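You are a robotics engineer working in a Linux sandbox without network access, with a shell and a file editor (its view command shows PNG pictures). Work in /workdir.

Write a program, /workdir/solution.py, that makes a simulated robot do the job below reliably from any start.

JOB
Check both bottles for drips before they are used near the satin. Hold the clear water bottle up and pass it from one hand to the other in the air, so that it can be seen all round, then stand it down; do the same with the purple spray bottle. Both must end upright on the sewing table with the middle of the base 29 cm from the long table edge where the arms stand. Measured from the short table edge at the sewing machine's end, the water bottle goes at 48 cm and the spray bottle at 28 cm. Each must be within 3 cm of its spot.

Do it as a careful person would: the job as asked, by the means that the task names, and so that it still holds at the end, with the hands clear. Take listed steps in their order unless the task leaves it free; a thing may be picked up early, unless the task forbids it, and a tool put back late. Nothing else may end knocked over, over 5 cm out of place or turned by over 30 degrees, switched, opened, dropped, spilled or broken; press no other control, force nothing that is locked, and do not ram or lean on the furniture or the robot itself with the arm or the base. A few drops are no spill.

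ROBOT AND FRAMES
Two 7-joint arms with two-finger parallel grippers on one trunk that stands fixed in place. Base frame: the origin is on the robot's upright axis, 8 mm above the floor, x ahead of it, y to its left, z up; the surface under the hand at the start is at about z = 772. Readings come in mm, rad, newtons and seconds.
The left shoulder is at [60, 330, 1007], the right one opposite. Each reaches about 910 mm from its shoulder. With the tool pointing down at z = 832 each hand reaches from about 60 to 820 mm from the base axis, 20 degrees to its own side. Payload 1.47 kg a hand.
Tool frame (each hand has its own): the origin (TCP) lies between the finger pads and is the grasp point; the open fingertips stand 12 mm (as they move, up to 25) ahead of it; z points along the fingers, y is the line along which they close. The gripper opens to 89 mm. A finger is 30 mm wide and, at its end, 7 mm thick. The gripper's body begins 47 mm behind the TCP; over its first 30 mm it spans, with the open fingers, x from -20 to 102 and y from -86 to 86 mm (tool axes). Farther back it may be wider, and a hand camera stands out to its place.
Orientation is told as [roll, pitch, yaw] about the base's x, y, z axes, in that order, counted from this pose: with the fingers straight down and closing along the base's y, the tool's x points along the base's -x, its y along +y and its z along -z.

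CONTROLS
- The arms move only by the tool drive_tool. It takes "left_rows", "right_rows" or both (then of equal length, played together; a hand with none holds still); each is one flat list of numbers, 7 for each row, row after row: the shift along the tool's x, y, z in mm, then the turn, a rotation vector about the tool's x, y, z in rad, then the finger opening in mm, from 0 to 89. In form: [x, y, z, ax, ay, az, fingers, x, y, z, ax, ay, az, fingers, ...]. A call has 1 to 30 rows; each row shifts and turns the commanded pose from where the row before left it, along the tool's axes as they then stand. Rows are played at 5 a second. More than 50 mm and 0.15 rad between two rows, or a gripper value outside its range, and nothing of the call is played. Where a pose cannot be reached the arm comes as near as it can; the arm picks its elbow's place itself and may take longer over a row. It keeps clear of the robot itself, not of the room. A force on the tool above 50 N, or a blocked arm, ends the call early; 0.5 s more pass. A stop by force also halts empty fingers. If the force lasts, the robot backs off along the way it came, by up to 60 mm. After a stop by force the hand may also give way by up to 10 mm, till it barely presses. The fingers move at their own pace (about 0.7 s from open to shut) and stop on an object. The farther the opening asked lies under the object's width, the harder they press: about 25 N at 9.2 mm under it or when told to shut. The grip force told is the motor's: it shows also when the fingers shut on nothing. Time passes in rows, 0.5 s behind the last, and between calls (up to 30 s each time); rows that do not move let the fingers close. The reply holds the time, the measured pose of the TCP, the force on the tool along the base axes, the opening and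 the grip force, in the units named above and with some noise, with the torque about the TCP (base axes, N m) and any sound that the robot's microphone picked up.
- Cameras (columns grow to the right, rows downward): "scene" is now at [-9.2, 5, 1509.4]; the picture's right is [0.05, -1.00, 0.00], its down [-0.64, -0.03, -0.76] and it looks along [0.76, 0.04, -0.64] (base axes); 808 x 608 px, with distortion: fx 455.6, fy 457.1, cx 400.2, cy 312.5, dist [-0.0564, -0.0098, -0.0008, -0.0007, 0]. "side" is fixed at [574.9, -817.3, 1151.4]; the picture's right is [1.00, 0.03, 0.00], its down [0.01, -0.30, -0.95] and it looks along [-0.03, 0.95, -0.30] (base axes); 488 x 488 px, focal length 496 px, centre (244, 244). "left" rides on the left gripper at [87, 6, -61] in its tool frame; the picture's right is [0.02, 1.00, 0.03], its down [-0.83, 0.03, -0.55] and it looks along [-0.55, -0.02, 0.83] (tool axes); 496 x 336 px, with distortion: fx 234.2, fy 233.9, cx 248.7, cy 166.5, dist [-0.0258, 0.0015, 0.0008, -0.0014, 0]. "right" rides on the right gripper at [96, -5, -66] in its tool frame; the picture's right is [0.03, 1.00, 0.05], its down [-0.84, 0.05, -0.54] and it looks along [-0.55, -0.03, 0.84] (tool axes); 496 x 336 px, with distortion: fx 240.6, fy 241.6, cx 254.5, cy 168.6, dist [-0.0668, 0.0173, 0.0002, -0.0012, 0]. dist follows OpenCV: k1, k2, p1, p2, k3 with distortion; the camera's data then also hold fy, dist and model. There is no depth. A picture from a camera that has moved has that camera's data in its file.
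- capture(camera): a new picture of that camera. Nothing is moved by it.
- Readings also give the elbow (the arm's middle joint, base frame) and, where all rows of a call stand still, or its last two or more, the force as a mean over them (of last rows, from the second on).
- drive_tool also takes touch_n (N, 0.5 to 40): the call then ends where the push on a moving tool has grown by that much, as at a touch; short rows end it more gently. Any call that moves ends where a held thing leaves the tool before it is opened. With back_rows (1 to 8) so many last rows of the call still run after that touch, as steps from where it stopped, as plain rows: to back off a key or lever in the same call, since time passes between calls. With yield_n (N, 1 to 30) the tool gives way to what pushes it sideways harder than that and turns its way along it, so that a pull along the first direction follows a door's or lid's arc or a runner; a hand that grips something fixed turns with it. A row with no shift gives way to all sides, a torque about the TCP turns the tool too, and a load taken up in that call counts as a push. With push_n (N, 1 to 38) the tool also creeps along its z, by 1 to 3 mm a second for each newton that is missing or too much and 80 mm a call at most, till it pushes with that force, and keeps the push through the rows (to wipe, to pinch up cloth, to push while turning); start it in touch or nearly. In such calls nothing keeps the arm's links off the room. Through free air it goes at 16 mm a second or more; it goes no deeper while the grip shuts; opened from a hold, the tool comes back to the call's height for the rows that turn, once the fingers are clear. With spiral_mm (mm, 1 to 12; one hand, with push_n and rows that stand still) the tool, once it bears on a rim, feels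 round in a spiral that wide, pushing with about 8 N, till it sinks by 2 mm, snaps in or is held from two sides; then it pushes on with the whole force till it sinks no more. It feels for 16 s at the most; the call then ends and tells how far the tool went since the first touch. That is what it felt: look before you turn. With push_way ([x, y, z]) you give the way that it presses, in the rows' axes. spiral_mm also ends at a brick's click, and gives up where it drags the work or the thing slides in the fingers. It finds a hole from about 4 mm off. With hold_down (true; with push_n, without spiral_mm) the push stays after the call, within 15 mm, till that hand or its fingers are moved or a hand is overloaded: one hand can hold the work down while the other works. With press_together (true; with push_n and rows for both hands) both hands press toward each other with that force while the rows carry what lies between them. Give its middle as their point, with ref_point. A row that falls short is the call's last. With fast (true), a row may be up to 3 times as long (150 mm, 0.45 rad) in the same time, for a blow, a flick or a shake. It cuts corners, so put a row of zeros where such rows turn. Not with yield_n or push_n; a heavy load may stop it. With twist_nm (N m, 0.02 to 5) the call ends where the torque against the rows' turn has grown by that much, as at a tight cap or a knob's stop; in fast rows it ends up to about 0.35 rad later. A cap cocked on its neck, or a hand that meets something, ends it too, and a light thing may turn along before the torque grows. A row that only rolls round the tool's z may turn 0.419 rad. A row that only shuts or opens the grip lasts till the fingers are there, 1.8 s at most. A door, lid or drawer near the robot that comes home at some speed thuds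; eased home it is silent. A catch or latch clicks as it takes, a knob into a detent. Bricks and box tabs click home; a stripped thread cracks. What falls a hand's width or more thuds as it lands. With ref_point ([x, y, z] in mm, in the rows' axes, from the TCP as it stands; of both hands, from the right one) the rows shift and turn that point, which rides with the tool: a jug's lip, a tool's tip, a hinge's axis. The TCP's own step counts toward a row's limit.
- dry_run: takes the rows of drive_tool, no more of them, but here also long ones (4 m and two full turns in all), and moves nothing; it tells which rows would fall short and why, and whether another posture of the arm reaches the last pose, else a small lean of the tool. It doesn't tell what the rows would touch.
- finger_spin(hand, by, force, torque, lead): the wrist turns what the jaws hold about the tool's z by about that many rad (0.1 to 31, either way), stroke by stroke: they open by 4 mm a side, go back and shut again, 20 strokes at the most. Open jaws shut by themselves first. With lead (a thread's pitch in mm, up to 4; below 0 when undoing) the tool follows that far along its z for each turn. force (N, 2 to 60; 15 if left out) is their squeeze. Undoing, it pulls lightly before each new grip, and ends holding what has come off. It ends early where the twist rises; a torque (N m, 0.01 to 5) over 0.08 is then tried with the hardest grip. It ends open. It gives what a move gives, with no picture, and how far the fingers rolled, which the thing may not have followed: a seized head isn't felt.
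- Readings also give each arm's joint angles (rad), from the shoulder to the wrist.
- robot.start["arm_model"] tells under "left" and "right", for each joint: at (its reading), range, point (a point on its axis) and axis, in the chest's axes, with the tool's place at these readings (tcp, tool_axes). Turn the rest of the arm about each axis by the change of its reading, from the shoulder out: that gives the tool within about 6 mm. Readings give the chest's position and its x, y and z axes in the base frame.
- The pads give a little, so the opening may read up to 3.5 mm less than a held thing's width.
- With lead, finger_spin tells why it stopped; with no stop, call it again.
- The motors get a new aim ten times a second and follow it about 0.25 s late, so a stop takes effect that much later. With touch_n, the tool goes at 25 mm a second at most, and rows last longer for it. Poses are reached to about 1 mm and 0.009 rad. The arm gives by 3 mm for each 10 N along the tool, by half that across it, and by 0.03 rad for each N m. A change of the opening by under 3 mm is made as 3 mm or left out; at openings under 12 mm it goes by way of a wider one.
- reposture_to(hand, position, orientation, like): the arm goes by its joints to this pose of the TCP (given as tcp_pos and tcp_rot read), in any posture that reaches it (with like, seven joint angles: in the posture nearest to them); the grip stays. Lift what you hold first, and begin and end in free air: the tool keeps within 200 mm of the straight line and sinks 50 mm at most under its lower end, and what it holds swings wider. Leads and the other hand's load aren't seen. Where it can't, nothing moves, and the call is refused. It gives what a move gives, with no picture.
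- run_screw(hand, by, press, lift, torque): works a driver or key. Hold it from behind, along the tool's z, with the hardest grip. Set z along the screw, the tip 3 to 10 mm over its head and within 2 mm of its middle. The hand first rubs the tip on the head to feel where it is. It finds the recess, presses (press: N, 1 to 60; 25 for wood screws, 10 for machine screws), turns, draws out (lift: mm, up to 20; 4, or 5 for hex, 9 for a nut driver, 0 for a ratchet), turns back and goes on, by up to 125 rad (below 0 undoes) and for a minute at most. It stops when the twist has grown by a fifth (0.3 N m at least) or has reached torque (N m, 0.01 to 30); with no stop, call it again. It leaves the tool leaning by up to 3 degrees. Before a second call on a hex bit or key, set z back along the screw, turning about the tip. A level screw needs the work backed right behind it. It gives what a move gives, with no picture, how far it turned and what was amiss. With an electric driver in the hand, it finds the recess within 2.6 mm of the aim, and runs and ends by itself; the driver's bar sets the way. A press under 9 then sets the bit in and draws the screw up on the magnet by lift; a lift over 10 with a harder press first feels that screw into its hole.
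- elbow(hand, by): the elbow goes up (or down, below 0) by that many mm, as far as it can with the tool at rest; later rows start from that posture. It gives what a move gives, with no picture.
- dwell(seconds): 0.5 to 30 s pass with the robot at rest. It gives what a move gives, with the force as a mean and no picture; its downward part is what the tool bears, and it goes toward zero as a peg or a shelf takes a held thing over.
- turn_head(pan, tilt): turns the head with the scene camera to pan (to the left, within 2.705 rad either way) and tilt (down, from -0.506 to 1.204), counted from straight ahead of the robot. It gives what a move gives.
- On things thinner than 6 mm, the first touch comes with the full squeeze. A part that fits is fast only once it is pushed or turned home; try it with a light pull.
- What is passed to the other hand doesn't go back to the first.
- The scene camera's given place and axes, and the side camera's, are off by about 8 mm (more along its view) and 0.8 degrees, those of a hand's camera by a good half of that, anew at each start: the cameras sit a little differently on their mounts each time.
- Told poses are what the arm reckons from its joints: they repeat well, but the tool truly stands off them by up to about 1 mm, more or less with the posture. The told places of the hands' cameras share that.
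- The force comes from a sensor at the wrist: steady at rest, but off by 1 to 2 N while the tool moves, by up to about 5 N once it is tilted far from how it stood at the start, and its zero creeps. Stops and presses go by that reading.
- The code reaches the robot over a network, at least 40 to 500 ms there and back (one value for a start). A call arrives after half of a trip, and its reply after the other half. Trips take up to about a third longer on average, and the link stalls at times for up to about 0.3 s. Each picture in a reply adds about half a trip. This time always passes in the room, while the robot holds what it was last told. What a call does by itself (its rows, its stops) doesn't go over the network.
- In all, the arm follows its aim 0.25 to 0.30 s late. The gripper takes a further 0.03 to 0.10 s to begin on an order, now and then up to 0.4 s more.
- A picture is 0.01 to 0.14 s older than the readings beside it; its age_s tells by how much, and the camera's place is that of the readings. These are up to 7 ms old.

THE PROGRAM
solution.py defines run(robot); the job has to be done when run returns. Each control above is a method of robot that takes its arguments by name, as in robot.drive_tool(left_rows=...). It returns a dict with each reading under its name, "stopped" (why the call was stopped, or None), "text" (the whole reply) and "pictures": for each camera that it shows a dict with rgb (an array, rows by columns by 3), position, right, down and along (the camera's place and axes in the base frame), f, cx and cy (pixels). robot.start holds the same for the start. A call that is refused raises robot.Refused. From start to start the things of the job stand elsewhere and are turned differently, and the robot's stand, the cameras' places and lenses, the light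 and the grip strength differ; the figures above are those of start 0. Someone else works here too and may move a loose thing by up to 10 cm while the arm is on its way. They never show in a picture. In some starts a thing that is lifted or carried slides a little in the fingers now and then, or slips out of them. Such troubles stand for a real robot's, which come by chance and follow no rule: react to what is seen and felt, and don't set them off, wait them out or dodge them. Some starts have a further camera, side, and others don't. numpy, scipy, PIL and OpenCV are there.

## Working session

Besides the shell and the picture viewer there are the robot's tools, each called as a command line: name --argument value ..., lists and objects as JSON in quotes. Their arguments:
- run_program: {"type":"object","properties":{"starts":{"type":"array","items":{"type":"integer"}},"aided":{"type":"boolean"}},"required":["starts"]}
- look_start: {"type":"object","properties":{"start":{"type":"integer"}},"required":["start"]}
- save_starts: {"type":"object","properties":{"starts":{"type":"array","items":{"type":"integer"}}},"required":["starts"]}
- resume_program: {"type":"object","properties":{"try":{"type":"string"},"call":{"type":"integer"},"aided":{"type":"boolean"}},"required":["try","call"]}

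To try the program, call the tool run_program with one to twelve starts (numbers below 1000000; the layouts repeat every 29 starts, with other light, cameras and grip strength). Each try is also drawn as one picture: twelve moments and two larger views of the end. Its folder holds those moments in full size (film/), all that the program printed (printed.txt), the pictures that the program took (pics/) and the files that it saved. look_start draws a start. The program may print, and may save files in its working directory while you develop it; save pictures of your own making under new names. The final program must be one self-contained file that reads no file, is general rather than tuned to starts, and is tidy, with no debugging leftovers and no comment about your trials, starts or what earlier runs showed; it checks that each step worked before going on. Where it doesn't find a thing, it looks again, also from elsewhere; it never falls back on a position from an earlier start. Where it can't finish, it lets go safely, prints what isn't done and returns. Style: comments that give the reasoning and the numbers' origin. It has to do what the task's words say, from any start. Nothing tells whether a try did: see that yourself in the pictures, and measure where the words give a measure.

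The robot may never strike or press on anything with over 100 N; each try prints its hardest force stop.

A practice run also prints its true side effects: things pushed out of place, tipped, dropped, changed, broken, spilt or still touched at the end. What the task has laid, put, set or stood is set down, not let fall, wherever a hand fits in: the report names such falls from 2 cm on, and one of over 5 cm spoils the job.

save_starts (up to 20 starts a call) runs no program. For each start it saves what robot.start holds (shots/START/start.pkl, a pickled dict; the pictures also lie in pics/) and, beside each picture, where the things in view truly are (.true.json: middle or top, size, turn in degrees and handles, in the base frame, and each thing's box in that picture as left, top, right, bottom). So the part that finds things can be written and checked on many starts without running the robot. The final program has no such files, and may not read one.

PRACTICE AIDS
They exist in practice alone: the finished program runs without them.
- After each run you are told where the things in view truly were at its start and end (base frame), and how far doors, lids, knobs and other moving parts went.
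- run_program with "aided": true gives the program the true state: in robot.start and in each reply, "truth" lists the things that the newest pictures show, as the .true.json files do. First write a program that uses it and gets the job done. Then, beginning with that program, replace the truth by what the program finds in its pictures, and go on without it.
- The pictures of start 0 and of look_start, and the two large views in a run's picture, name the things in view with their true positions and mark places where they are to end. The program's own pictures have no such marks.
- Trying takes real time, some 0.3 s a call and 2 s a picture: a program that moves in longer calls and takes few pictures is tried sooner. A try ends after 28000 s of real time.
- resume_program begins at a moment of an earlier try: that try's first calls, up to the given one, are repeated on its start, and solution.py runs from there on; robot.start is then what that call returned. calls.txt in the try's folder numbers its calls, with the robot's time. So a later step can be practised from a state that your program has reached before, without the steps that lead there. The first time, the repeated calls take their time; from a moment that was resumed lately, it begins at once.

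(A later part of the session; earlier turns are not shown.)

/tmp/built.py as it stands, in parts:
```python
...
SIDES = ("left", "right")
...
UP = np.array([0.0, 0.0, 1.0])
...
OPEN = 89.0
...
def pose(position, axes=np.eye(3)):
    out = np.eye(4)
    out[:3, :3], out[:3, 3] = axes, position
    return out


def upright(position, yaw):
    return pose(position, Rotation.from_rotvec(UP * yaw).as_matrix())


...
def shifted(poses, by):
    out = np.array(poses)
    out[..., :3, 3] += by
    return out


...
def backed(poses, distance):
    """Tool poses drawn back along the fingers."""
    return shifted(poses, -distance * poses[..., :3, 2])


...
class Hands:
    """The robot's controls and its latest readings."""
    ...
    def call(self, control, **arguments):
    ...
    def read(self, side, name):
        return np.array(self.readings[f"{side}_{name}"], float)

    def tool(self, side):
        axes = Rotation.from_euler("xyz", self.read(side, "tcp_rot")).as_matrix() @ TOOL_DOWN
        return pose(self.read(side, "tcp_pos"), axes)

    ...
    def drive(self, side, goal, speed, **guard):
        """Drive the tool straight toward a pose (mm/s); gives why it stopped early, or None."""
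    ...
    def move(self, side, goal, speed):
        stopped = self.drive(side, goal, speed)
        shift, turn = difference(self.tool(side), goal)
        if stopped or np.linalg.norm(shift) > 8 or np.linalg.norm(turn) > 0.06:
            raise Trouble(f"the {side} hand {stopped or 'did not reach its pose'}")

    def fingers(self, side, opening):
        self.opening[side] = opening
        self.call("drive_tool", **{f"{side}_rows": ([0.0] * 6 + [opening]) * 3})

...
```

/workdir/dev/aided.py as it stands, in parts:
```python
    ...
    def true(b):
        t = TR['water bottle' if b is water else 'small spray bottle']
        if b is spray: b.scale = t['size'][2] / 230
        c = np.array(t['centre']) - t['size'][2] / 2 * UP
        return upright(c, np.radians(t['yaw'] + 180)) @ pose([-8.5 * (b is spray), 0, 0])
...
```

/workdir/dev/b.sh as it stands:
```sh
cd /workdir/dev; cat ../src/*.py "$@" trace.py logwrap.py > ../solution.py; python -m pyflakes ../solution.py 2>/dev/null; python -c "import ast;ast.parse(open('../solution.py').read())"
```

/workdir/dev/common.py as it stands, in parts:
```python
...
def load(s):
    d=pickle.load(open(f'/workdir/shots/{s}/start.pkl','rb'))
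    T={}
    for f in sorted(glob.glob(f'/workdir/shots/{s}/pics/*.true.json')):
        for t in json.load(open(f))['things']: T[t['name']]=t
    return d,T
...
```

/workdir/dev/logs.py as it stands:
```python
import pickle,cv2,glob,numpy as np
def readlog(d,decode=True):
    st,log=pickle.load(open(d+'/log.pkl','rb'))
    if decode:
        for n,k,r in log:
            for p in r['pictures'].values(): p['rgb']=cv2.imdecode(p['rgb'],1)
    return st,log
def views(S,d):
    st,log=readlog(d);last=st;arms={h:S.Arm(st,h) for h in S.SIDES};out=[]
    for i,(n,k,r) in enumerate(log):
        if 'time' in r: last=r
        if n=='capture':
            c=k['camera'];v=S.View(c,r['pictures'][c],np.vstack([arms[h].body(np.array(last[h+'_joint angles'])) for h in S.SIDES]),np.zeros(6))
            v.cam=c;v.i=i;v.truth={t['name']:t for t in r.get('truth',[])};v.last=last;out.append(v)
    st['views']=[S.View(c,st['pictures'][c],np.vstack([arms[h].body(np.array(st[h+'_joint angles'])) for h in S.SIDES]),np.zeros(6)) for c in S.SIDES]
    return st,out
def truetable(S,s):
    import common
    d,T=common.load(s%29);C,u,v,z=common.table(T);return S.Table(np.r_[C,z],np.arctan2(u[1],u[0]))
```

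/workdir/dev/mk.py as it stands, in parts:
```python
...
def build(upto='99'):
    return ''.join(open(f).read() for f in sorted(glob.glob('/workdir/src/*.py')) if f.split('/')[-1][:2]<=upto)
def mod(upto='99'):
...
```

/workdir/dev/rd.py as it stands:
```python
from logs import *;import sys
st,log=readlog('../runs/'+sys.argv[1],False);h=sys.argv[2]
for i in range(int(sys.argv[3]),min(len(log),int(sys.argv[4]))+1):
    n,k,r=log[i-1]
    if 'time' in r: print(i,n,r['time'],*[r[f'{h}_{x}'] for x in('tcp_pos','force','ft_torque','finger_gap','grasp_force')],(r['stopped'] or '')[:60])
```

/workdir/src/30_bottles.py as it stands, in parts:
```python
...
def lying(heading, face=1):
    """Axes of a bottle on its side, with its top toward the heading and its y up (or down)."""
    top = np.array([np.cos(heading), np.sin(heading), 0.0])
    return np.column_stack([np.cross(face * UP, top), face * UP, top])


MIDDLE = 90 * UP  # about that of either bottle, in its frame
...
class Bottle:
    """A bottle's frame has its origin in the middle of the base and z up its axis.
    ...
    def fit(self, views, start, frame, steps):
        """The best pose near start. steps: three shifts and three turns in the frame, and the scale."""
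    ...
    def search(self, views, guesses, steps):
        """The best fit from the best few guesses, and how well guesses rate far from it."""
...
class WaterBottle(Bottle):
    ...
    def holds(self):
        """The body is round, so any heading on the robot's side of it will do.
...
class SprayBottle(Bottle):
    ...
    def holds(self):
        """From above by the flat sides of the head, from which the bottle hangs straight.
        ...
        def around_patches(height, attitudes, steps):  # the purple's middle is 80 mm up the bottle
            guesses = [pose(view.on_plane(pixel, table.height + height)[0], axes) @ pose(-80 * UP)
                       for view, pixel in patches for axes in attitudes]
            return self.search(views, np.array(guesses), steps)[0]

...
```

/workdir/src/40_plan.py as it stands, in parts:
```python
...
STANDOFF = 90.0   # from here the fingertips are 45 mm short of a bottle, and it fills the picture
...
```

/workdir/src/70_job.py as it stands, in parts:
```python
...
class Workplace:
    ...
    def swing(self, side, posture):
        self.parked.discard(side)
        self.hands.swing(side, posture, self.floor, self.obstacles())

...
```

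View /workdir/runs/011_start736/film.png

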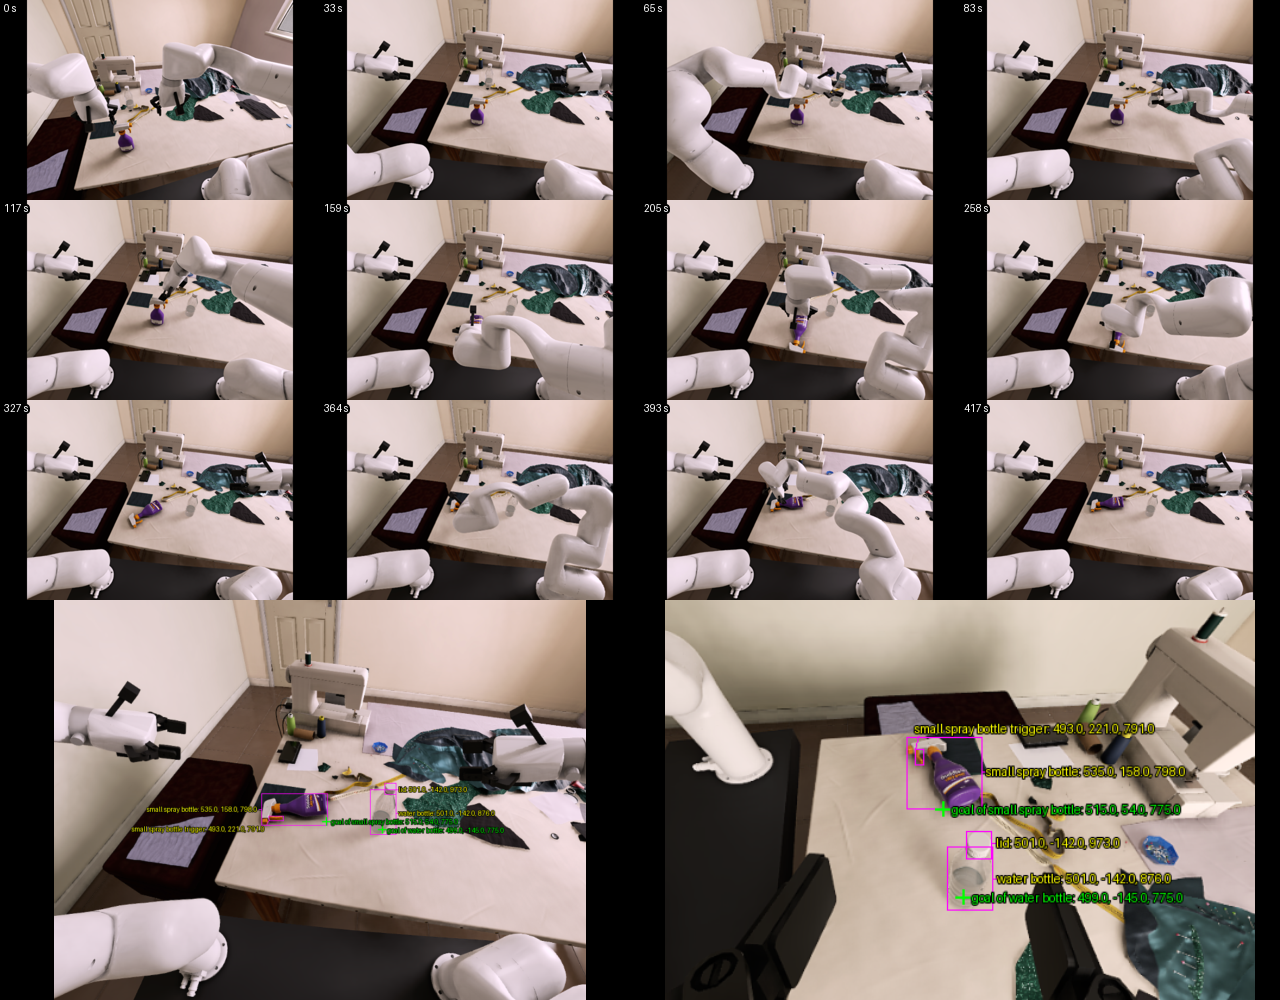

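```bash
cd /workdir; cat > dev/exp1.py <<'E'


def _tr(h):
    r = h.call("capture", camera="scene")
    t = r.get("truth")
    if isinstance(t, dict): t = sum(t.values(), [])
    return [(x.get("middle"), x.get("turned_deg", x.get("turn"))) for x in t if "spray" in str(x.get("name"))]


def run(robot):
    h = Hands(robot)
    side = min(SIDES, key=lambda s: h.read(s, "finger_gap"))
    h.opening[side] = 10.0
    print(robot.start.get("truth"))
    for k in range(11):
        print(h.readings["time"], h.tool(side)[:3, 3], h.read(side, "force"), h.read(side, "ft_torque"), h.read(side, "finger_gap"), h.read(side, "grasp_force"), _tr(h))
        s = h.drive(side, shifted(h.tool(side), 10 * UP), 50)
        if s: print(s)
E
bash dev/b.sh exp1.py; cd dev; python rd.py 011_start736 right 74 82;  python rd.py 011_start534 right 76 84; python rd.py 011_start26 right 92 110
```

```text
77 drive_tool 121.1 [412.9, 75.2, 987.0] [0.1, 0.3, 0.0] [-0.04, 0.02, 0.01] 88.3 0.1 
78 drive_tool 123.0 [414.1, 74.8, 989.7] [0.9, 0.1, 3.1] [-0.03, 0.05, 0.03] 24.7 28.1 
79 drive_tool 125.0 [411.9, 74.4, 1084.5] [0.3, 0.2, -5.8] [-0.01, 0.05, 0.01] 24.5 27.8 
80 drive_tool 126.8 [478.2, 63.1, 1147.0] [0.1, 0.2, -0.3] [-0.02, 0.01, 0.01] 10.1 0.1 stopped in row 6 (right hand): the held thing left the tool;
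81 dwell 128.2 [478.2, 63.1, 1147.0] [0.2, 0.1, -0.3] [-0.01, 0.03, 0.01] 10.1 0.1 
82 drive_tool 130.3 [478.2, 63.1, 1147.0] [-0.2, 0.3, -0.3] [-0.03, -0.02, -0.01] 88.8 0.0 
76 drive_tool 117.9 [425.3, 110.1, 1069.8] [-0.2, -0.2, 0.1] [0.03, -0.05, -0.01] 88.8 0.0 
80 drive_tool 121.6 [422.4, 145.9, 988.5] [-0.2, 0.0, 0.0] [0.0, -0.04, -0.01] 88.8 0.1 
81 drive_tool 123.4 [422.2, 145.7, 989.4] [-0.9, -0.2, 1.9] [0.06, -0.02, -0.01] 22.8 27.4 
82 drive_tool 125.2 [422.1, 145.9, 1073.5] [-0.4, 0.1, 0.1] [-0.03, -0.05, -0.02] 9.6 0.1 stopped in row 5 (right hand): the held thing left the tool;
83 dwell 126.5 [422.2, 145.9, 1073.3] [-0.3, 0.1, 0.2] [-0.03, -0.04, -0.01] 9.6 0.0 
84 drive_tool 128.3 [422.2, 145.9, 1073.3] [-0.4, 0.0, 0.2] [-0.03, -0.06, -0.02] 88.8 0.0 
92 reposture_to 178.9 [394.6, 176.8, 1033.1] [-0.6, -0.6, 0.0] [0.02, 0.0, 0.14] 89.0 0.1 
96 drive_tool 183.5 [470.5, 222.4, 1021.0] [-0.5, -0.8, 0.6] [-0.02, 0.09, 0.18] 89.0 0.1 
97 drive_tool 185.5 [470.5, 222.2, 1021.0] [-0.6, -0.9, 0.6] [0.03, 0.07, 0.16] 49.3 28.2 
98 drive_tool 187.6 [470.5, 222.0, 1020.2] [-0.3, -0.6, 0.1] [-0.01, 0.07, 0.16] 49.3 27.6 
99 drive_tool 190.1 [470.5, 222.0, 1020.1] [-0.4, -0.7, 0.2] [-0.01, 0.08, 0.17] 49.3 27.9 
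100 reposture_to 192.1 [470.5, 222.1, 1020.2] [-0.2, -0.6, 0.3] [-0.02, 0.1, 0.17] 49.3 27.9 
101 reposture_to 194.1 [470.5, 222.2, 1020.1] [-0.2, -0.4, 0.3] [-0.02, 0.1, 0.15] 49.3 28.0 
102 reposture_to 196.0 [470.5, 222.2, 1020.1] [-0.2, -0.6, 0.2] [-0.02, 0.1, 0.18] 49.3 28.2 
103 reposture_to 197.9 [470.5, 222.2, 1020.1] [-0.3, -0.4, 0.2] [-0.03, 0.09, 0.15] 49.3 27.9 
104 drive_tool 200.3 [508.6, 146.9, 977.9] [-0.6, 0.9, 0.9] [0.31, 0.03, 0.25] 23.7 27.6 stopped in row 6 (right hand): the held thing left the tool;
105 dwell 202.1 [508.6, 147.3, 977.9] [-0.7, 0.9, 0.9] [0.28, -0.02, 0.24] 23.7 27.8 
106 drive_tool 203.5 [509.0, 147.3, 977.8] [-0.1, 1.1, 0.3] [0.27, -0.08, 0.23] 23.7 28.2 stopped in row 2 (right hand): the force on the tool changed
107 drive_tool 204.9 [508.8, 147.4, 977.8] [-0.2, 0.7, 0.5] [0.24, -0.1, 0.24] 23.7 28.4 stopped in row 2 (right hand): the force on the tool changed
108 drive_tool 207.1 [509.0, 147.2, 977.4] [-0.2, -0.6, 0.2] [0.0, 0.05, 0.2] 89.0 0.0 
109 drive_tool 209.6 [418.9, 139.0, 989.0] [-0.3, -0.6, 0.1] [0.01, 0.05, 0.2] 89.0 0.1 
110 drive_tool 211.8 [419.7, 138.8, 1088.7] [-0.3, -0.3, 0.1] [0.0, 0.05, 0.17] 89.0 0.0 
```

resume_program --try "011_start736" --call 79 --aided true

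```text
start 736: the program ran to its end; ended at 141 s after 22 calls; force stops 0; side effects: none; picture: runs/012_start736/film.png
truly, at the start (base frame, mm): water bottle middle [776.0, 19.0, 876.0], turned 85.0 degrees; table behind the tape measure top [522.0, -47.0, 775.0], turned 85.0 degrees; small spray bottle middle [413.0, 64.0, 890.0], turned 85.0 degrees; small spray bottle trigger middle [410.0, 33.0, 959.0], turned to -0.0 degrees (shut 0.0, open 20.0); lower satin facing middle [596.0, 227.0, 775.0], its own corners [[658.0, 136.0, 775.0], [672.0, 306.0, 775.0], [533.0, 317.0, 775.0], [520.0, 148.0, 775.0]], 100% lying open; upper satin facing middle [596.0, 229.0, 776.0], its own corners [[653.0, 143.0, 776.0], [666.0, 304.0, 776.0], [539.0, 314.0, 776.0], [526.0, 153.0, 776.0]], 100% lying open; lid middle [776.0, 19.0, 973.0], turned 85.0 degrees
truly, at the end (base frame, mm): water bottle middle [501.0, -142.0, 876.0], turned 66.0 degrees; table behind the tape measure top [522.0, -47.0, 775.0], turned 85.0 degrees; small spray bottle middle [411.0, 63.0, 890.0], turned 87.0 degrees; small spray bottle trigger middle [409.0, 32.0, 959.0], turned to -0.0 degrees (shut 0.0, open 20.0); lid middle [501.0, -142.0, 973.0], turned 66.0 degrees
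truly, parts that move: small spray bottle trigger turns from 0 (shut) to 20 (open) degrees: -0 at the start, -0 to -0 on the way, -0 at the end; presser foot slides from 0 (shut) to 8 (open) mm: 0 at the start, 0 to 0 on the way, 0 at the end; presser foot lever turns from 0 (shut) to 50 (open) degrees: 0 at the start, 0 to 0 on the way, 0 at the end
```

```bash
cd /workdir; cut -c1-260 runs/012_start736/out.txt
```

```text
[{'name': 'water bottle', 'centre': [501.0, -142.0, 876.0], 'size': [62.0, 62.0, 203.0], 'yaw': 66.0, 'tilt': 0, 'foot_top_z': [775.0, 978.0]}, {'name': 'table behind the tape measure', 'top': [522.0, -47.0, 775.0], 'size': [360.0, 100.0], 'yaw': 85.0}, {'name
125.0 [ 411.8   74.2 1084.5] [ 0.3  0.2 -5.8] [-0.   0.1  0. ] 24.5 28.1 [(None, None), (None, None)]
126.4 [ 411.8   74.  1094.7] [ 0.1  0.1 -5.8] [0. 0. 0.] 24.5 28.0 [(None, None), (None, None)]
127.8 [ 411.9   74.2 1104.1] [-0.2  0.  -6.5] [ 0. -0. -0.] 24.5 28.4 [(None, None), (None, None)]
129.3 [ 412.    74.3 1114.4] [ 0.3  0.4 -6.2] [0. 0. 0.] 24.5 27.9 [(None, None), (None, None)]
130.7 [ 411.9   75.  1124.5] [ 0.1  0.1 -6. ] [0. 0. 0.] 24.5 28.0 [(None, None), (None, None)]
132.1 [ 412.2   74.4 1134.6] [ 0.2  0.5 -6.1] [-0.  0.  0.] 24.5 27.9 [(None, None), (None, None)]
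133.6 [ 412.2   74.9 1143.8] [ 0.1  0.4 -5.8] [-0.  0.  0.] 24.5 27.7 [(None, None), (None, None)]
   [14 drive_tool t=135.1] heard: thud | stopped in row 2 (right hand): the held thing left the tool; the commanded pose is now the measured one
stopped in row 2 (right hand): the held thing left the tool; the commanded pose is now the measured one
135.1 [ 412.2   75.1 1154.8] [ 0.4  0.3 -0.3] [-0.   0.1  0. ] 10.1 0.0 [(None, None), (None, None)]
136.5 [ 412.2   74.9 1164.6] [-0.1  0.3 -0.3] [-0. -0. -0.] 10.1 0.1 [(None, None), (None, None)]
137.9 [ 412.2   74.8 1174.3] [ 0.1  0.2 -0.4] [-0.  0.  0.] 10.1 0.1 [(None, None), (None, None)]
139.4 [ 412.3   75.7 1184.6] [ 0.1  0.2 -0.2] [-0.  0.  0.] 10.1 0.0 [(None, None), (None, None)]
```

```bash
cd /workdir/dev; python rd.py 011_start26 left 84 100; echo; python rd.py 011_start28 left 88 100; echo; grep -n "" ../runs/011_start26/out.txt | sed -n '24,60p' | cut -c1-170; python rd.py 011_start26 right 140 162
```

```text
84 drive_tool 158.4 [479.6, 236.5, 988.1] [-1.0, -0.3, 2.8] [0.07, -0.18, 0.04] 23.0 28.4 
85 drive_tool 160.7 [479.8, 234.9, 1085.6] [-0.3, -0.3, -5.5] [0.01, -0.06, 0.02] 23.0 28.1 
86 drive_tool 167.1 [477.6, 225.9, 1146.9] [-0.2, -0.6, -6.5] [0.11, -0.11, 0.01] 23.0 27.7 
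87 reposture_to 169.2 [477.8, 226.4, 1146.4] [-0.2, -0.5, -6.2] [0.1, -0.09, 0.02] 23.0 28.3 
88 reposture_to 171.0 [477.8, 226.3, 1146.4] [-0.1, -0.5, -6.4] [0.1, -0.08, 0.02] 23.0 27.9 
89 reposture_to 172.8 [477.7, 226.2, 1146.4] [-0.4, -0.3, -6.4] [0.07, -0.11, 0.0] 23.0 27.5 
90 reposture_to 174.9 [477.9, 226.0, 1146.4] [-0.1, -0.5, -6.4] [0.09, -0.07, 0.01] 23.0 28.0 
91 reposture_to 176.9 [477.9, 226.1, 1146.4] [0.0, -0.5, -6.2] [0.09, -0.05, 0.02] 23.0 27.9 
92 reposture_to 178.9 [477.8, 226.1, 1146.4] [-0.1, -0.5, -6.2] [0.08, -0.06, 0.02] 23.0 28.2 
96 drive_tool 183.5 [477.8, 226.0, 1146.4] [-0.2, -0.7, -6.2] [0.1, -0.07, 0.03] 23.0 27.6 
97 drive_tool 185.5 [477.8, 226.1, 1146.4] [-0.1, -0.3, -6.4] [0.07, -0.09, 0.02] 23.0 28.3 
98 drive_tool 187.6 [478.0, 225.9, 1146.5] [-0.5, -0.7, -1.0] [0.11, -0.1, 0.02] 89.0 0.1 
99 drive_tool 190.1 [451.0, 210.6, 1231.2] [-0.1, -0.4, -1.4] [0.09, -0.07, 0.01] 89.0 0.0 
100 reposture_to 192.1 [440.4, 261.7, 1197.1] [-0.7, -0.6, -0.8] [0.07, -0.13, 0.02] 89.0 0.1 

88 drive_tool 136.3 [439.6, 146.8, 1018.4] [-4.5, 0.2, 0.4] [0.05, 0.12, 0.78] 88.8 0.1 
89 drive_tool 138.0 [439.5, 146.9, 1018.6] [-4.6, 0.3, 0.3] [-0.02, 0.1, 0.69] 50.1 28.5 
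90 drive_tool 139.8 [439.5, 146.9, 1017.9] [-4.5, 0.3, 0.4] [0.1, 0.11, 0.76] 50.1 28.0 
91 drive_tool 142.1 [439.5, 146.9, 1017.9] [-4.4, 0.1, 0.4] [0.09, 0.12, 0.75] 50.1 27.5 
92 reposture_to 143.9 [439.5, 146.7, 1017.9] [-4.6, 0.2, 0.4] [0.1, 0.12, 0.79] 50.1 27.7 
93 reposture_to 145.7 [439.7, 146.1, 1017.8] [-4.5, 0.1, 0.3] [0.09, 0.11, 0.78] 50.1 27.6 
94 drive_tool 148.5 [486.0, 145.9, 960.8] [-4.5, -1.1, -0.4] [0.03, 0.13, 0.58] 50.1 27.9 
98 drive_tool 150.6 [487.2, 145.7, 929.5] [-4.9, -0.8, -0.3] [0.06, 0.1, 0.66] 50.1 28.0 
99 drive_tool 153.3 [486.7, 145.4, 880.3] [-4.8, -0.9, -0.2] [0.05, 0.11, 0.65] 50.1 28.4 
100 drive_tool 156.4 [486.4, 145.3, 859.1] [-5.2, -0.6, -0.3] [-0.03, 0.12, 0.62] 50.1 27.5 stopped in row 12 (left hand): the force on the tool changed

24:   [106 drive_tool t=203.5] stopped in row 2 (right hand): the force on the tool changed by as much as was asked; the commanded pose now lies on the row's line, as far
25:   [107 drive_tool t=204.9] stopped in row 2 (right hand): the force on the tool changed by as much as was asked; the commanded pose now lies on the row's line, as far
26:  lower off 141.8
27:  search spray bottle 3 2.46/0.00 [503.6 153.8 786. ] [5.3 0. ] 0.944 1.1s
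28:  search spray bottle 3 1.56/0.00 [500.4 196.5 848.3] [ 10.8 115.2] 0.925 2.1s
29:  search water bottle 3 1.31/0.31 [542.8 -69.6 786. ] [0. 0.] 1.000 1.5s
30:PLAN t=218.1 plan_stand spray bottle [('right', 108), 100.0] (array([290., 280.]), 0) 1.1s
31:  search spray bottle 3 1.98/0.00 [502.2 154.9 786. ] [4.4 0. ] 0.944 1.3s
32:  search spray bottle 3 1.76/0.00 [499.6 152.3 786. ] [178.8   0. ] 0.925 1.2s
33:With the spray bottle: it is no longer seen where it was.
34:  search spray bottle 3 2.46/0.00 [503.3 153.8 786. ] [5.3 0. ] 0.944 1.0s
35:  search spray bottle 3 1.56/0.00 [490.2 196.5 846.7] [ 21.6 113.7] 0.944 2.2s
36:  search water bottle 3 1.30/0.28 [542.5 -69.2 786. ] [0. 0.] 1.000 1.7s
37:PLAN t=256.7 plan_stand spray bottle [('right', 108), 100.0] (array([290., 280.]), 0) 1.5s
38:  search spray bottle 3 2.01/0.00 [501.7 154.3 786. ] [3.3 0. ] 0.948 0.8s
39:  search spray bottle 3 1.91/0.00 [503.4 154.  786. ] [4.3 0. ] 0.940 1.3s
40:  grasp right spray bottle 23.7 24 27.4 [0.1 0.1 0.3]
41:   [157 drive_tool t=297.8] stopped in row 11 (right hand): the force on the tool changed by as much as was asked; the commanded pose now lies on the row's line, as fa
42:   [158 drive_tool t=299.3] stopped in row 3 (right hand): the force on the tool changed by as much as was asked; the commanded pose now lies on the row's line, as far
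43:  lower off 25.5
44:  search spray bottle 3 2.44/0.00 [529.  131.7 786. ] [1.1 0. ] 0.948 0.9s
45:  search spray bottle 3 1.53/0.00 [526.6 173.7 844. ] [ 12.6 111.9] 0.944 1.7s
46:  search water bottle 3 1.27/0.25 [542.8 -69.6 786. ] [0. 0.] 1.000 1.5s
47:The water bottle was passed and is on its spot.
48:The spray bottle was passed and is on its spot.
140 reposture_to 271.1 [472.1, -0.3, 1148.3] [0.2, -0.2, 0.1] [0.04, 0.06, 0.07] 89.0 0.0 
141 reposture_to 273.2 [435.5, 148.1, 1154.4] [0.1, -0.1, 0.4] [0.03, 0.09, 0.09] 89.0 0.0 
145 drive_tool 278.6 [435.0, 149.5, 1054.6] [0.3, -0.2, 0.2] [0.04, 0.09, 0.1] 89.0 0.0 
149 drive_tool 284.6 [499.0, 154.0, 991.3] [0.0, -0.3, 0.0] [0.05, 0.03, 0.11] 89.0 0.0 
150 drive_tool 286.8 [499.1, 154.2, 991.7] [0.1, 0.1, 0.3] [0.0, 0.07, 0.09] 23.7 27.4 
151 drive_tool 288.9 [499.7, 154.0, 1090.9] [0.3, -0.4, -4.9] [0.05, 0.07, 0.12] 23.0 28.3 
152 drive_tool 290.3 [525.0, 130.2, 1090.3] [-0.3, -0.1, -4.5] [0.02, 0.05, 0.08] 23.0 27.9 
156 drive_tool 294.5 [524.4, 130.8, 1062.4] [0.1, -0.3, -4.7] [0.04, 0.09, 0.11] 23.0 28.1 
157 drive_tool 297.8 [524.5, 130.8, 1016.9] [0.2, 0.1, 0.3] [0.06, 0.06, 0.11] 24.3 0.3 stopped in row 11 (right hand): the force on the tool change
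158 drive_tool 299.3 [524.5, 131.3, 1016.6] [0.3, -0.2, 0.4] [0.08, 0.0, 0.14] 23.0 28.1 stopped in row 3 (right hand): the force on the tool changed
159 drive_tool 302.3 [524.6, 130.9, 1015.7] [0.1, -0.3, 0.0] [0.04, 0.05, 0.11] 89.0 0.0 
160 drive_tool 304.8 [460.6, 130.5, 1079.2] [0.3, -0.2, 0.1] [0.03, 0.08, 0.09] 89.0 0.1 
161 drive_tool 307.0 [461.0, 130.6, 1179.0] [0.1, -0.2, 0.0] [0.04, 0.03, 0.09] 89.0 0.1 
162 reposture_to 309.0 [569.1, 44.2, 1356.0] [-0.2, -0.3, 0.1] [0.0, 0.04, 0.15] 89.0 0.0 
```

View /workdir/runs/011_start26/film.png

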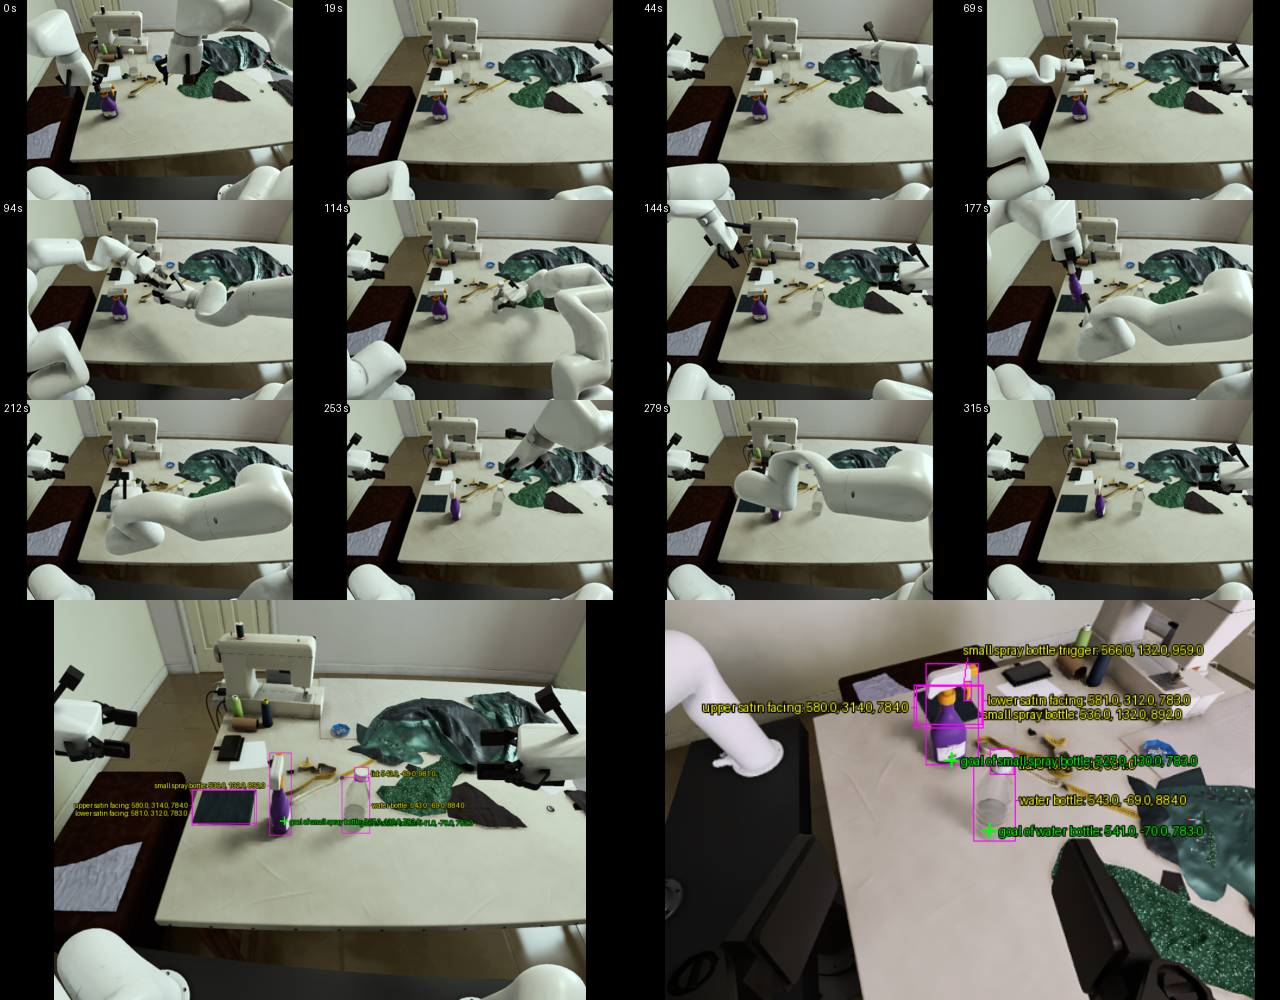

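```bash
cd /workdir/dev; grep -v "force on the tool" ../runs/011_start25/out.txt | cut -c1-150 | sed -n '1p;12,40p'; python rd.py 011_start25 left 76 108 | grep drive; python rd.py 011_start25 right 110 135 | grep drive; ls ../runs/011_start25/pics | grep png | tail -22 | tr '\n' ' '
```

```text
TABLE 295.0 395.4 780.0 -0.00781435712755568
  search spray bottle 3 1.63/0.00 [543.3 169.6 834.2] [ -8.7 109.7] 0.917 1.6s
  search water bottle 3 1.05/0.30 [582.2 -83.4 780. ] [0. 0.] 1.000 1.4s
PLAN t=98.8 plan_pass spray bottle [('left', 98), ('right', 41)] (array([250., 180.]), 160) 3.4s
  search spray bottle 3 1.90/0.00 [516.  114.6 780. ] [-94.3   0. ] 0.932 1.0s
  search spray bottle 3 1.92/0.00 [515.9 114.3 780. ] [-94.4   0. ] 0.932 1.1s
With the spray bottle: the left fingers are 32 mm apart instead of 23.
  lower off 148.3
  search spray bottle 3 2.43/0.00 [515.1 116.7 780. ] [-85.7   0. ] 0.914 0.9s
  search spray bottle 3 1.64/0.00 [542.8 170.9 837.9] [ -8.7 112.3] 0.914 1.6s
  search water bottle 3 1.06/0.32 [581.5 -83.1 780. ] [0. 0.] 1.000 1.5s
PLAN t=132.7 plan_pass spray bottle [('left', 98), ('right', 43)] (array([250., 180.]), 160) 3.9s
  search spray bottle 3 1.90/0.00 [516.  114.8 780. ] [-94.3   0. ] 0.932 1.2s
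  search spray bottle 3 1.92/0.00 [516. 115. 780.] [-94.4   0. ] 0.936 1.3s
  grasp left spray bottle 30.2 23 27.3 [-0.9  0.2  3. ]
  regard left spray bottle [-1.8  0.  -3.3] [-0.   3.2  0. ]
  grasp right spray bottle 49.0 48 28.4 [ 0.8 -0.5 -0.4]
  regard right spray bottle [11.6  0.   0.5] [-0.  -6.7  0. ]
  lower off 7.5
  search spray bottle 3 2.35/0.00 [593.2 108.3 780. ] [-31.2   0. ] 0.940 1.0s
  search spray bottle 3 1.38/0.00 [587.4  90.9 795.2] [-27.9  84.6] 0.914 1.4s
  search water bottle 3 1.20/0.31 [581.5 -83.4 780. ] [0. 0.] 1.000 1.6s
The water bottle was passed and is on its spot.
The spray bottle was passed and is on its spot.
78 drive_tool 120.0 [515.8, 117.7, 978.0] [-0.3, -0.3, 0.0] [0.03, -0.04, 0.03] 88.9 0.1 
79 drive_tool 121.8 [515.7, 117.8, 978.3] [-0.2, 0.1, 0.1] [0.01, -0.03, 0.02] 32.0 27.5 
81 drive_tool 124.2 [515.8, 117.7, 978.3] [-0.3, 0.0, 0.2] [0.01, -0.05, 0.02] 32.0 27.9 stopped in row 2 (left hand): the force on the tool changed 
82 drive_tool 125.2 [515.8, 117.8, 978.3] [-0.6, 0.1, 0.7] [-0.01, -0.09, 0.02] 32.0 27.8 stopped in row 2 (left hand): the force on the tool changed 
83 drive_tool 126.8 [515.8, 117.8, 978.1] [0.0, 0.0, -0.1] [-0.02, 0.0, 0.0] 88.9 0.1 
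84 drive_tool 129.1 [518.3, 148.2, 1063.2] [-0.5, -0.3, -0.3] [0.0, -0.07, 0.03] 88.9 0.1 
85 drive_tool 130.9 [518.1, 148.7, 1163.0] [-0.1, -0.5, -0.1] [0.05, -0.01, 0.01] 88.9 0.0 
95 drive_tool 148.2 [518.2, 148.8, 1061.8] [0.0, 0.1, -0.3] [-0.02, 0.01, 0.01] 88.9 0.0 
99 drive_tool 152.5 [516.7, 119.2, 977.9] [-0.8, -0.1, -0.2] [0.0, -0.11, 0.05] 88.9 0.1 
100 drive_tool 154.1 [517.3, 119.5, 979.6] [-0.9, 0.2, 3.0] [0.03, -0.05, 0.04] 30.2 27.3 
101 drive_tool 155.9 [516.1, 118.9, 1077.1] [-0.5, -0.1, -5.4] [0.03, -0.09, 0.04] 29.5 28.0 
102 drive_tool 162.4 [539.5, 211.9, 1138.3] [-0.1, 0.3, -4.8] [-0.02, 0.03, -0.01] 29.5 27.7 
113 drive_tool 177.4 [539.7, 211.3, 1017.0] [0.3, 0.3, -0.1] [-0.03, -0.08, 0.03] 88.6 0.1 
114 drive_tool 179.2 [539.9, 211.4, 1016.5] [0.8, -0.5, -0.4] [0.04, -0.11, -0.01] 49.0 28.4 
115 drive_tool 180.8 [540.0, 211.7, 1016.2] [0.2, 0.4, -0.7] [0.01, -0.12, 0.02] 49.0 27.8 
116 drive_tool 183.1 [539.9, 211.6, 1016.1] [0.5, 0.5, -0.7] [0.01, -0.12, 0.03] 49.0 28.3 
121 drive_tool 193.6 [571.7, 119.0, 956.5] [-0.4, 0.6, 0.2] [-0.01, -0.03, -0.03] 49.0 27.7 
125 drive_tool 195.6 [582.8, 113.8, 924.8] [-0.2, 1.0, -0.2] [-0.04, -0.08, -0.1] 49.0 28.0 
126 drive_tool 198.2 [582.7, 113.4, 876.1] [-0.3, 0.3, -0.3] [-0.04, -0.08, 0.01] 49.0 27.8 
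127 drive_tool 200.7 [583.5, 113.4, 863.1] [0.5, 0.9, -0.3] [0.03, -0.08, -0.04] 49.0 27.8 stopped in row 9 (right hand): the force on the tool changed
128 drive_tool 201.9 [583.6, 113.0, 863.0] [0.5, 0.2, -0.3] [-0.01, -0.09, -0.01] 49.0 27.6 stopped in row 3 (right hand): the force on the tool changed
129 drive_tool 204.3 [582.3, 113.0, 861.8] [-0.5, 0.5, 0.0] [-0.02, -0.07, -0.01] 88.9 0.0 
130 drive_tool 206.6 [504.7, 158.2, 864.1] [-0.1, 0.6, -0.1] [-0.03, -0.07, -0.03] 88.9 0.1 
131 drive_tool 208.4 [504.8, 158.2, 963.9] [-0.1, 0.7, -0.3] [-0.05, -0.1, -0.05] 88.9 0.1 
087_right.png 089_scene.png 090_left.png 091_right.png 103_scene.png 104_left.png 105_right.png 109_scene.png 110_left.png 111_right.png 113_scene.png 114_left.png 115_right.png 129_scene.png 130_left.png 131_right.png 142_scene.png 143_left.png 144_right.png 160_scene.png 161_left.png 162_right.png 
```

```bash
cd /workdir/dev; python rd.py 011_start736 right 100 226 | grep drive | awk '$(NF)!=""' | grep -v " 88\.[0-9] " | cut -c1-130; head -1 ../runs/012_start736/out.txt | tr '}' '\n' | grep spray; python - <<'E'
import json,glob,re
for f in sorted(glob.glob('../runs/0[01][17]_*/out.txt')):
    s=int(re.search(r'start(\d+)',f).group(1))%29
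    T=None
    for g in glob.glob(f'../shots/{s}/pics/*.true.json')+glob.glob(f'../shots/{s}/*.true.json'):
        d=json.load(open(g)); d=d if isinstance(d,list) else d.get('things',d)
        for x in d:
            if x['name']=='small spray bottle': T=x['size']
    L=open(f).read()
    sc=re.findall(r'search spray bottle 3 [\d./]+ \[[^\]]*\] \[\S+\s+0\.\s*\] ([\d.]+)',L)
    print(f[8:22],T,T and round(T[2]/230,3),sc[:4],re.findall(r'grasp \w+ spray bottle ([\d.]+)',L)[:2])
E
```

```text
104 drive_tool 173.8 [325.3, 70.1, 805.4] [-1.9, 1.5, 0.0] [0.06, 0.06, 0.04] 79.9 28.2 
105 drive_tool 175.4 [325.7, 70.8, 893.5] [0.3, -0.1, -0.1] [0.01, 0.03, 0.01] 10.3 0.0 stopped in row 5 (right hand): the held th
129 drive_tool 219.1 [330.8, 54.0, 805.2] [0.0, 0.0, 0.2] [-0.02, 0.0, 0.02] 73.9 28.0 
130 drive_tool 221.3 [331.9, 53.6, 875.9] [0.2, 0.3, 0.0] [-0.05, 0.01, 0.01] 10.3 0.0 stopped in row 6 (right hand): the held thi
154 drive_tool 265.7 [335.5, 53.1, 805.1] [-0.4, -2.3, 0.5] [-0.1, -0.04, -0.05] 77.5 27.4 
155 drive_tool 267.6 [335.9, 52.7, 905.5] [-0.2, 0.1, -6.1] [-0.02, 0.07, 0.0] 77.5 27.5 
156 drive_tool 271.7 [397.7, 55.4, 930.6] [0.0, 0.4, 0.0] [-0.06, 0.0, -0.02] 10.1 0.0 stopped in row 17 (right hand): the held th
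176 drive_tool 308.8 [389.2, 102.9, 805.2] [-0.4, -0.1, -0.1] [-0.01, -0.06, 0.04] 74.9 28.0 
177 drive_tool 310.7 [390.9, 102.0, 904.2] [-0.3, -0.1, -5.9] [0.04, 0.06, 0.02] 74.9 27.5 
178 drive_tool 315.3 [447.4, 81.6, 939.3] [0.0, -0.1, 0.2] [-0.01, 0.03, 0.01] 10.3 0.1 stopped in row 20 (right hand): the held t
199 drive_tool 351.7 [467.7, 153.9, 805.0] [-0.2, 0.1, 0.1] [-0.01, -0.04, 0.02] 75.6 27.5 
200 drive_tool 353.6 [466.7, 153.1, 905.2] [-0.1, -0.4, -6.0] [0.13, 0.04, 0.02] 75.6 27.0 
201 drive_tool 358.4 [490.8, 108.4, 938.9] [0.5, -0.4, -0.5] [0.02, -0.02, 0.05] 10.1 0.2 stopped in row 21 (right hand): the held
224 drive_tool 401.2 [543.7, 157.8, 804.6] [0.2, -0.1, -0.1] [-0.01, 0.01, 0.0] 74.4 27.4 
225 drive_tool 403.1 [544.8, 156.4, 895.4] [0.0, -0.5, 0.2] [0.07, 0.0, 0.02] 10.3 0.1 stopped in row 5 (right hand): the held thi
, {'name': 'small spray bottle', 'centre': [412.0, 63.0, 985.0], 'size': [101.0, 53.0, 230.0], 'yaw': 88.0, 'tilt': 0, 'foot_top_z': [869.0, 1100.0]
, {'name': 'small spray bottle trigger', 'centre': [410.0, 32.0, 1054.0], 'handles': [[410.0, 25.0, 1049.0]], 'moves': 'turns', 'axis': [1.0, -0.03, 0.0], 'pivot': [411.0, 36.0, 1078.0], 'now': -0.0, 'shut_open': [0.0, 20.0]
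007_start13/ou [103.0, 54.0, 234.0] 1.017 ['1.008', '1.008', '1.011', '1.011'] ['24.8', '52.4']
007_start14/ou [103.0, 54.0, 233.0] 1.013 ['0.981', '0.977', '0.996', '1.004'] ['24.8', '52.4']
007_start15/ou [98.0, 51.0, 222.0] 0.965 ['0.970', '0.970', '0.966', '0.970'] ['23.7', '23.7']
007_start16/ou [104.0, 55.0, 236.0] 1.026 ['1.019', '1.019', '1.019', '1.019'] ['25.2', '52.9']
007_start17/ou [101.0, 53.0, 230.0] 1.0 ['0.974', '0.978', '0.993', '0.981'] ['24.3', '24.8']
007_start18/ou [101.0, 53.0, 229.0] 0.996 ['0.989', '0.989', '0.989', '0.993'] ['24.4', '51.5']
007_start19/ou [102.0, 53.0, 231.0] 1.004 ['0.985', '0.985', '1.000', '0.996'] ['24.5', '51.7']
007_start20/ou [96.0, 50.0, 217.0] 0.943 ['0.914', '0.918', '0.940', '0.933'] ['23.2', '48.5']
007_start21/ou [105.0, 55.0, 237.0] 1.03 ['1.019', '1.022', '1.026', '1.026'] ['25.2', '53.1']
007_start22/ou [99.0, 52.0, 224.0] 0.974 ['0.974', '0.974', '0.974', '0.981'] ['24.1', '24.1']
011_start129/o [103.0, 54.0, 234.0] 1.017 ['1.011', '1.011', '1.019', '1.038'] ['24.9', '52.4']
011_start23/ou [104.0, 55.0, 236.0] 1.026 ['1.004', '1.007', '1.011', '1.011'] ['25.2', '52.8']
011_start231/o [98.0, 52.0, 223.0] 0.97 ['0.955', '0.959', '0.963', '0.978'] ['24.0', '50.0']
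011_start25/ou [96.0, 51.0, 219.0] 0.952 ['0.917', '0.914', '0.932', '0.932'] ['30.2', '49.0']
011_start26/ou [97.0, 51.0, 219.0] 0.952 ['0.925', '0.925', '0.944', '0.940'] ['23.0', '49.3']
011_start27/ou [101.0, 53.0, 229.0] 0.996 ['0.963', '0.963', '0.989', '0.989'] ['24.6', '51.1']
011_start28/ou [98.0, 52.0, 223.0] 0.97 ['0.963', '0.963', '0.966', '0.974'] ['23.7', '50.1']
011_start332/o [103.0, 54.0, 234.0] 1.017 ['1.011', '1.015', '1.034', '1.022'] ['24.8', '52.5']
011_start433/o [101.0, 53.0, 229.0] 0.996 ['0.978', '0.974', '0.985', '0.985'] ['24.4', '51.2']
011_start534/o [95.0, 50.0, 215.0] 0.935 ['0.929', '0.925', '0.940', '0.929'] ['22.8', '22.8']
011_start635/o [97.0, 51.0, 219.0] 0.952 ['0.932', '0.929', '0.948', '0.948'] ['23.1', '49.1']
011_start736/o [101.0, 53.0, 230.0] 1.0 ['0.970', '0.970', '0.981', '0.996'] ['24.7', '79.9']
```

```bash
cd /workdir; cat > dev/sub.py <<'E'
def sub(f,a,b):
    f='/workdir/src/'+{'G':'10_geometry','A':'20_arm','V':'25_views','B':'30_bottles','P':'40_plan','R':'60_robot','J':'70_job','D':'00_doc'}[f]+'.py'
    s=open(f).read(); assert s.count(a)==1,(f,a,s.count(a)); open(f,'w').write(s.replace(a,b))
E
cd dev; python - <<'E'
from sub import sub
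sub('B','''# A way to hold a bottle on the table: its pose there, the tool's pose in its frame, and its width
# between the fingers.
Hold = namedtuple("Hold", "stand grip width")
''','''# A way to hold a bottle on the table: its pose there, the tool's pose in its frame, its width
# between the fingers, and their opening while they come and go.
Hold = namedtuple("Hold", "stand grip width opening", defaults=[OPEN])
''')
sub('B','''                     @ upright(0, np.pi * (pitch > 15)), width) for pitch in pitches for lean in leans]''',
'''                     @ upright(0, np.pi * (pitch > 15)), width, min(OPEN, width + 2 * self.PLAY))
                for pitch in pitches for lean in leans]''')
sub('B','''    WAIST = (90, 3, 59)
''','''    WAIST = (90, 3, 59)
    PLAY = 15.0  # between it and each finger on the way down
''')
sub('B','''    # Lying, it only just fits the hand where its shoulder begins; higher up it tapers too steeply.
    WAIST = (103, 5, 76)
''','''    # Lying, its body is too wide for the hand and its shoulder too steep, so it is held by the neck
    # and the collar's edge. One finger then goes down the middle of the slot behind the trigger.
    WAIST = (152, 11, 34)
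    PLAY = 7.0
''')
sub('B','self.HEIGHT * self.scale - 12)','self.HEIGHT * self.scale - 7)')
sub('B','''        best = around_patches(80, [upright(0, yaw)[:3, :3] for yaw in angles], (6, 6, 0, 0, 0, 0.15, 0.03))
        if fallen:
            attitudes = [lying(heading, face) for heading in angles for face in (1, -1)]
            best = max(best, around_patches(26 * self.scale, attitudes, (6, 0, 6, 0.04, 0.1, 0, 0)),
                       key=lambda sighting: sighting.rating)
        return''','''        fits = around_patches(80, [upright(0, yaw)[:3, :3] for yaw in angles], (6, 6, 0, 0, 0, 0.15, 0.03))
        if fallen:
            attitudes = [lying(heading, face) for heading in angles for face in (1, -1)]
            fits += around_patches(26 * self.scale, attitudes, (6, 0, 6, 0.04, 0.1, 0, 0))
        best = max(fits, key=lambda sighting: sighting.rating)
        return''')
sub('B','''            return self.search(views, np.array(guesses), steps)[0]
''','''            found = self.search(views, np.array(guesses), steps)[0]
            about = found.pose @ upright(0, np.pi)  # only the small fittings tell front from back
            return [found, self.fit(views, about, about @ pose(MIDDLE), steps)]
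''')
sub('J','''        self.hands.fingers(side, OPEN)
        self.holds.pop(side, None)
        self.hands.move(side, backed(self.hands.tool(side), STANDOFF), 100)

    def rise(self, side):
''','''        hold = self.holds.pop(side, None)
        self.hands.fingers(side, hold.opening if hold else OPEN)
        self.hands.move(side, backed(self.hands.tool(side), STANDOFF), 100)

    def rise(self, side):
        self.hands.opening[side] = OPEN
''')
sub('J','''        self.place.swing(part.side, part.near_table)
''','''        self.place.swing(part.side, part.near_table)
        self.hands.opening[part.side] = part.hold.opening
''')
E
cat > passed.py <<'E'


def _passed():
    f = Bottle.__init__
    def init(s):
        f(s); s.passed = s.name[0] == 'w'; s.scale = 1.0 if s.passed else SCALE0
    Bottle.__init__ = init
SCALE0 = 0.97
_passed()
E
bash b.sh passed.py; sed -n 84,92p ../runs/011_start736/calls.txt
```

```text
84 134.5 s drive_tool
85 136.2 s reposture_to
86 138.7 s reposture_to
87 140.3 s reposture_to
88 140.5 s capture
89 140.8 s capture
90 141.1 s capture
91 151.6 s reposture_to
92 153.3 s reposture_to
```

resume_program --try "011_start736" --call 86 --aided true

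```text
start 736: the program ran to its end; ended at 314 s after 104 calls; force stops 0; side effects: none; picture: runs/013_start736/film.png
truly, at the start (base frame, mm): water bottle middle [776.0, 19.0, 876.0], turned 85.0 degrees; table behind the tape measure top [522.0, -47.0, 775.0], turned 85.0 degrees; small spray bottle middle [413.0, 64.0, 890.0], turned 85.0 degrees; small spray bottle trigger middle [410.0, 33.0, 959.0], turned to -0.0 degrees (shut 0.0, open 20.0); lower satin facing middle [596.0, 227.0, 775.0], its own corners [[658.0, 136.0, 775.0], [672.0, 306.0, 775.0], [533.0, 317.0, 775.0], [520.0, 148.0, 775.0]], 100% lying open; upper satin facing middle [596.0, 229.0, 776.0], its own corners [[653.0, 143.0, 776.0], [666.0, 304.0, 776.0], [539.0, 314.0, 776.0], [526.0, 153.0, 776.0]], 100% lying open; lid middle [776.0, 19.0, 973.0], turned 85.0 degrees
truly, at the end (base frame, mm): water bottle middle [501.0, -142.0, 876.0], turned 66.0 degrees; table behind the tape measure top [522.0, -47.0, 775.0], turned 85.0 degrees; small spray bottle middle [526.0, 52.0, 890.0], turned 165.0 degrees; lid middle [501.0, -142.0, 973.0], turned 66.0 degrees; small spray bottle trigger middle [556.0, 44.0, 959.0], turned to -0.0 degrees (shut 0.0, open 20.0)
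truly, parts that move: small spray bottle trigger turns from 0 (shut) to 20 (open) degrees: -0 at the start, -0 to -0 on the way, -0 at the end
```

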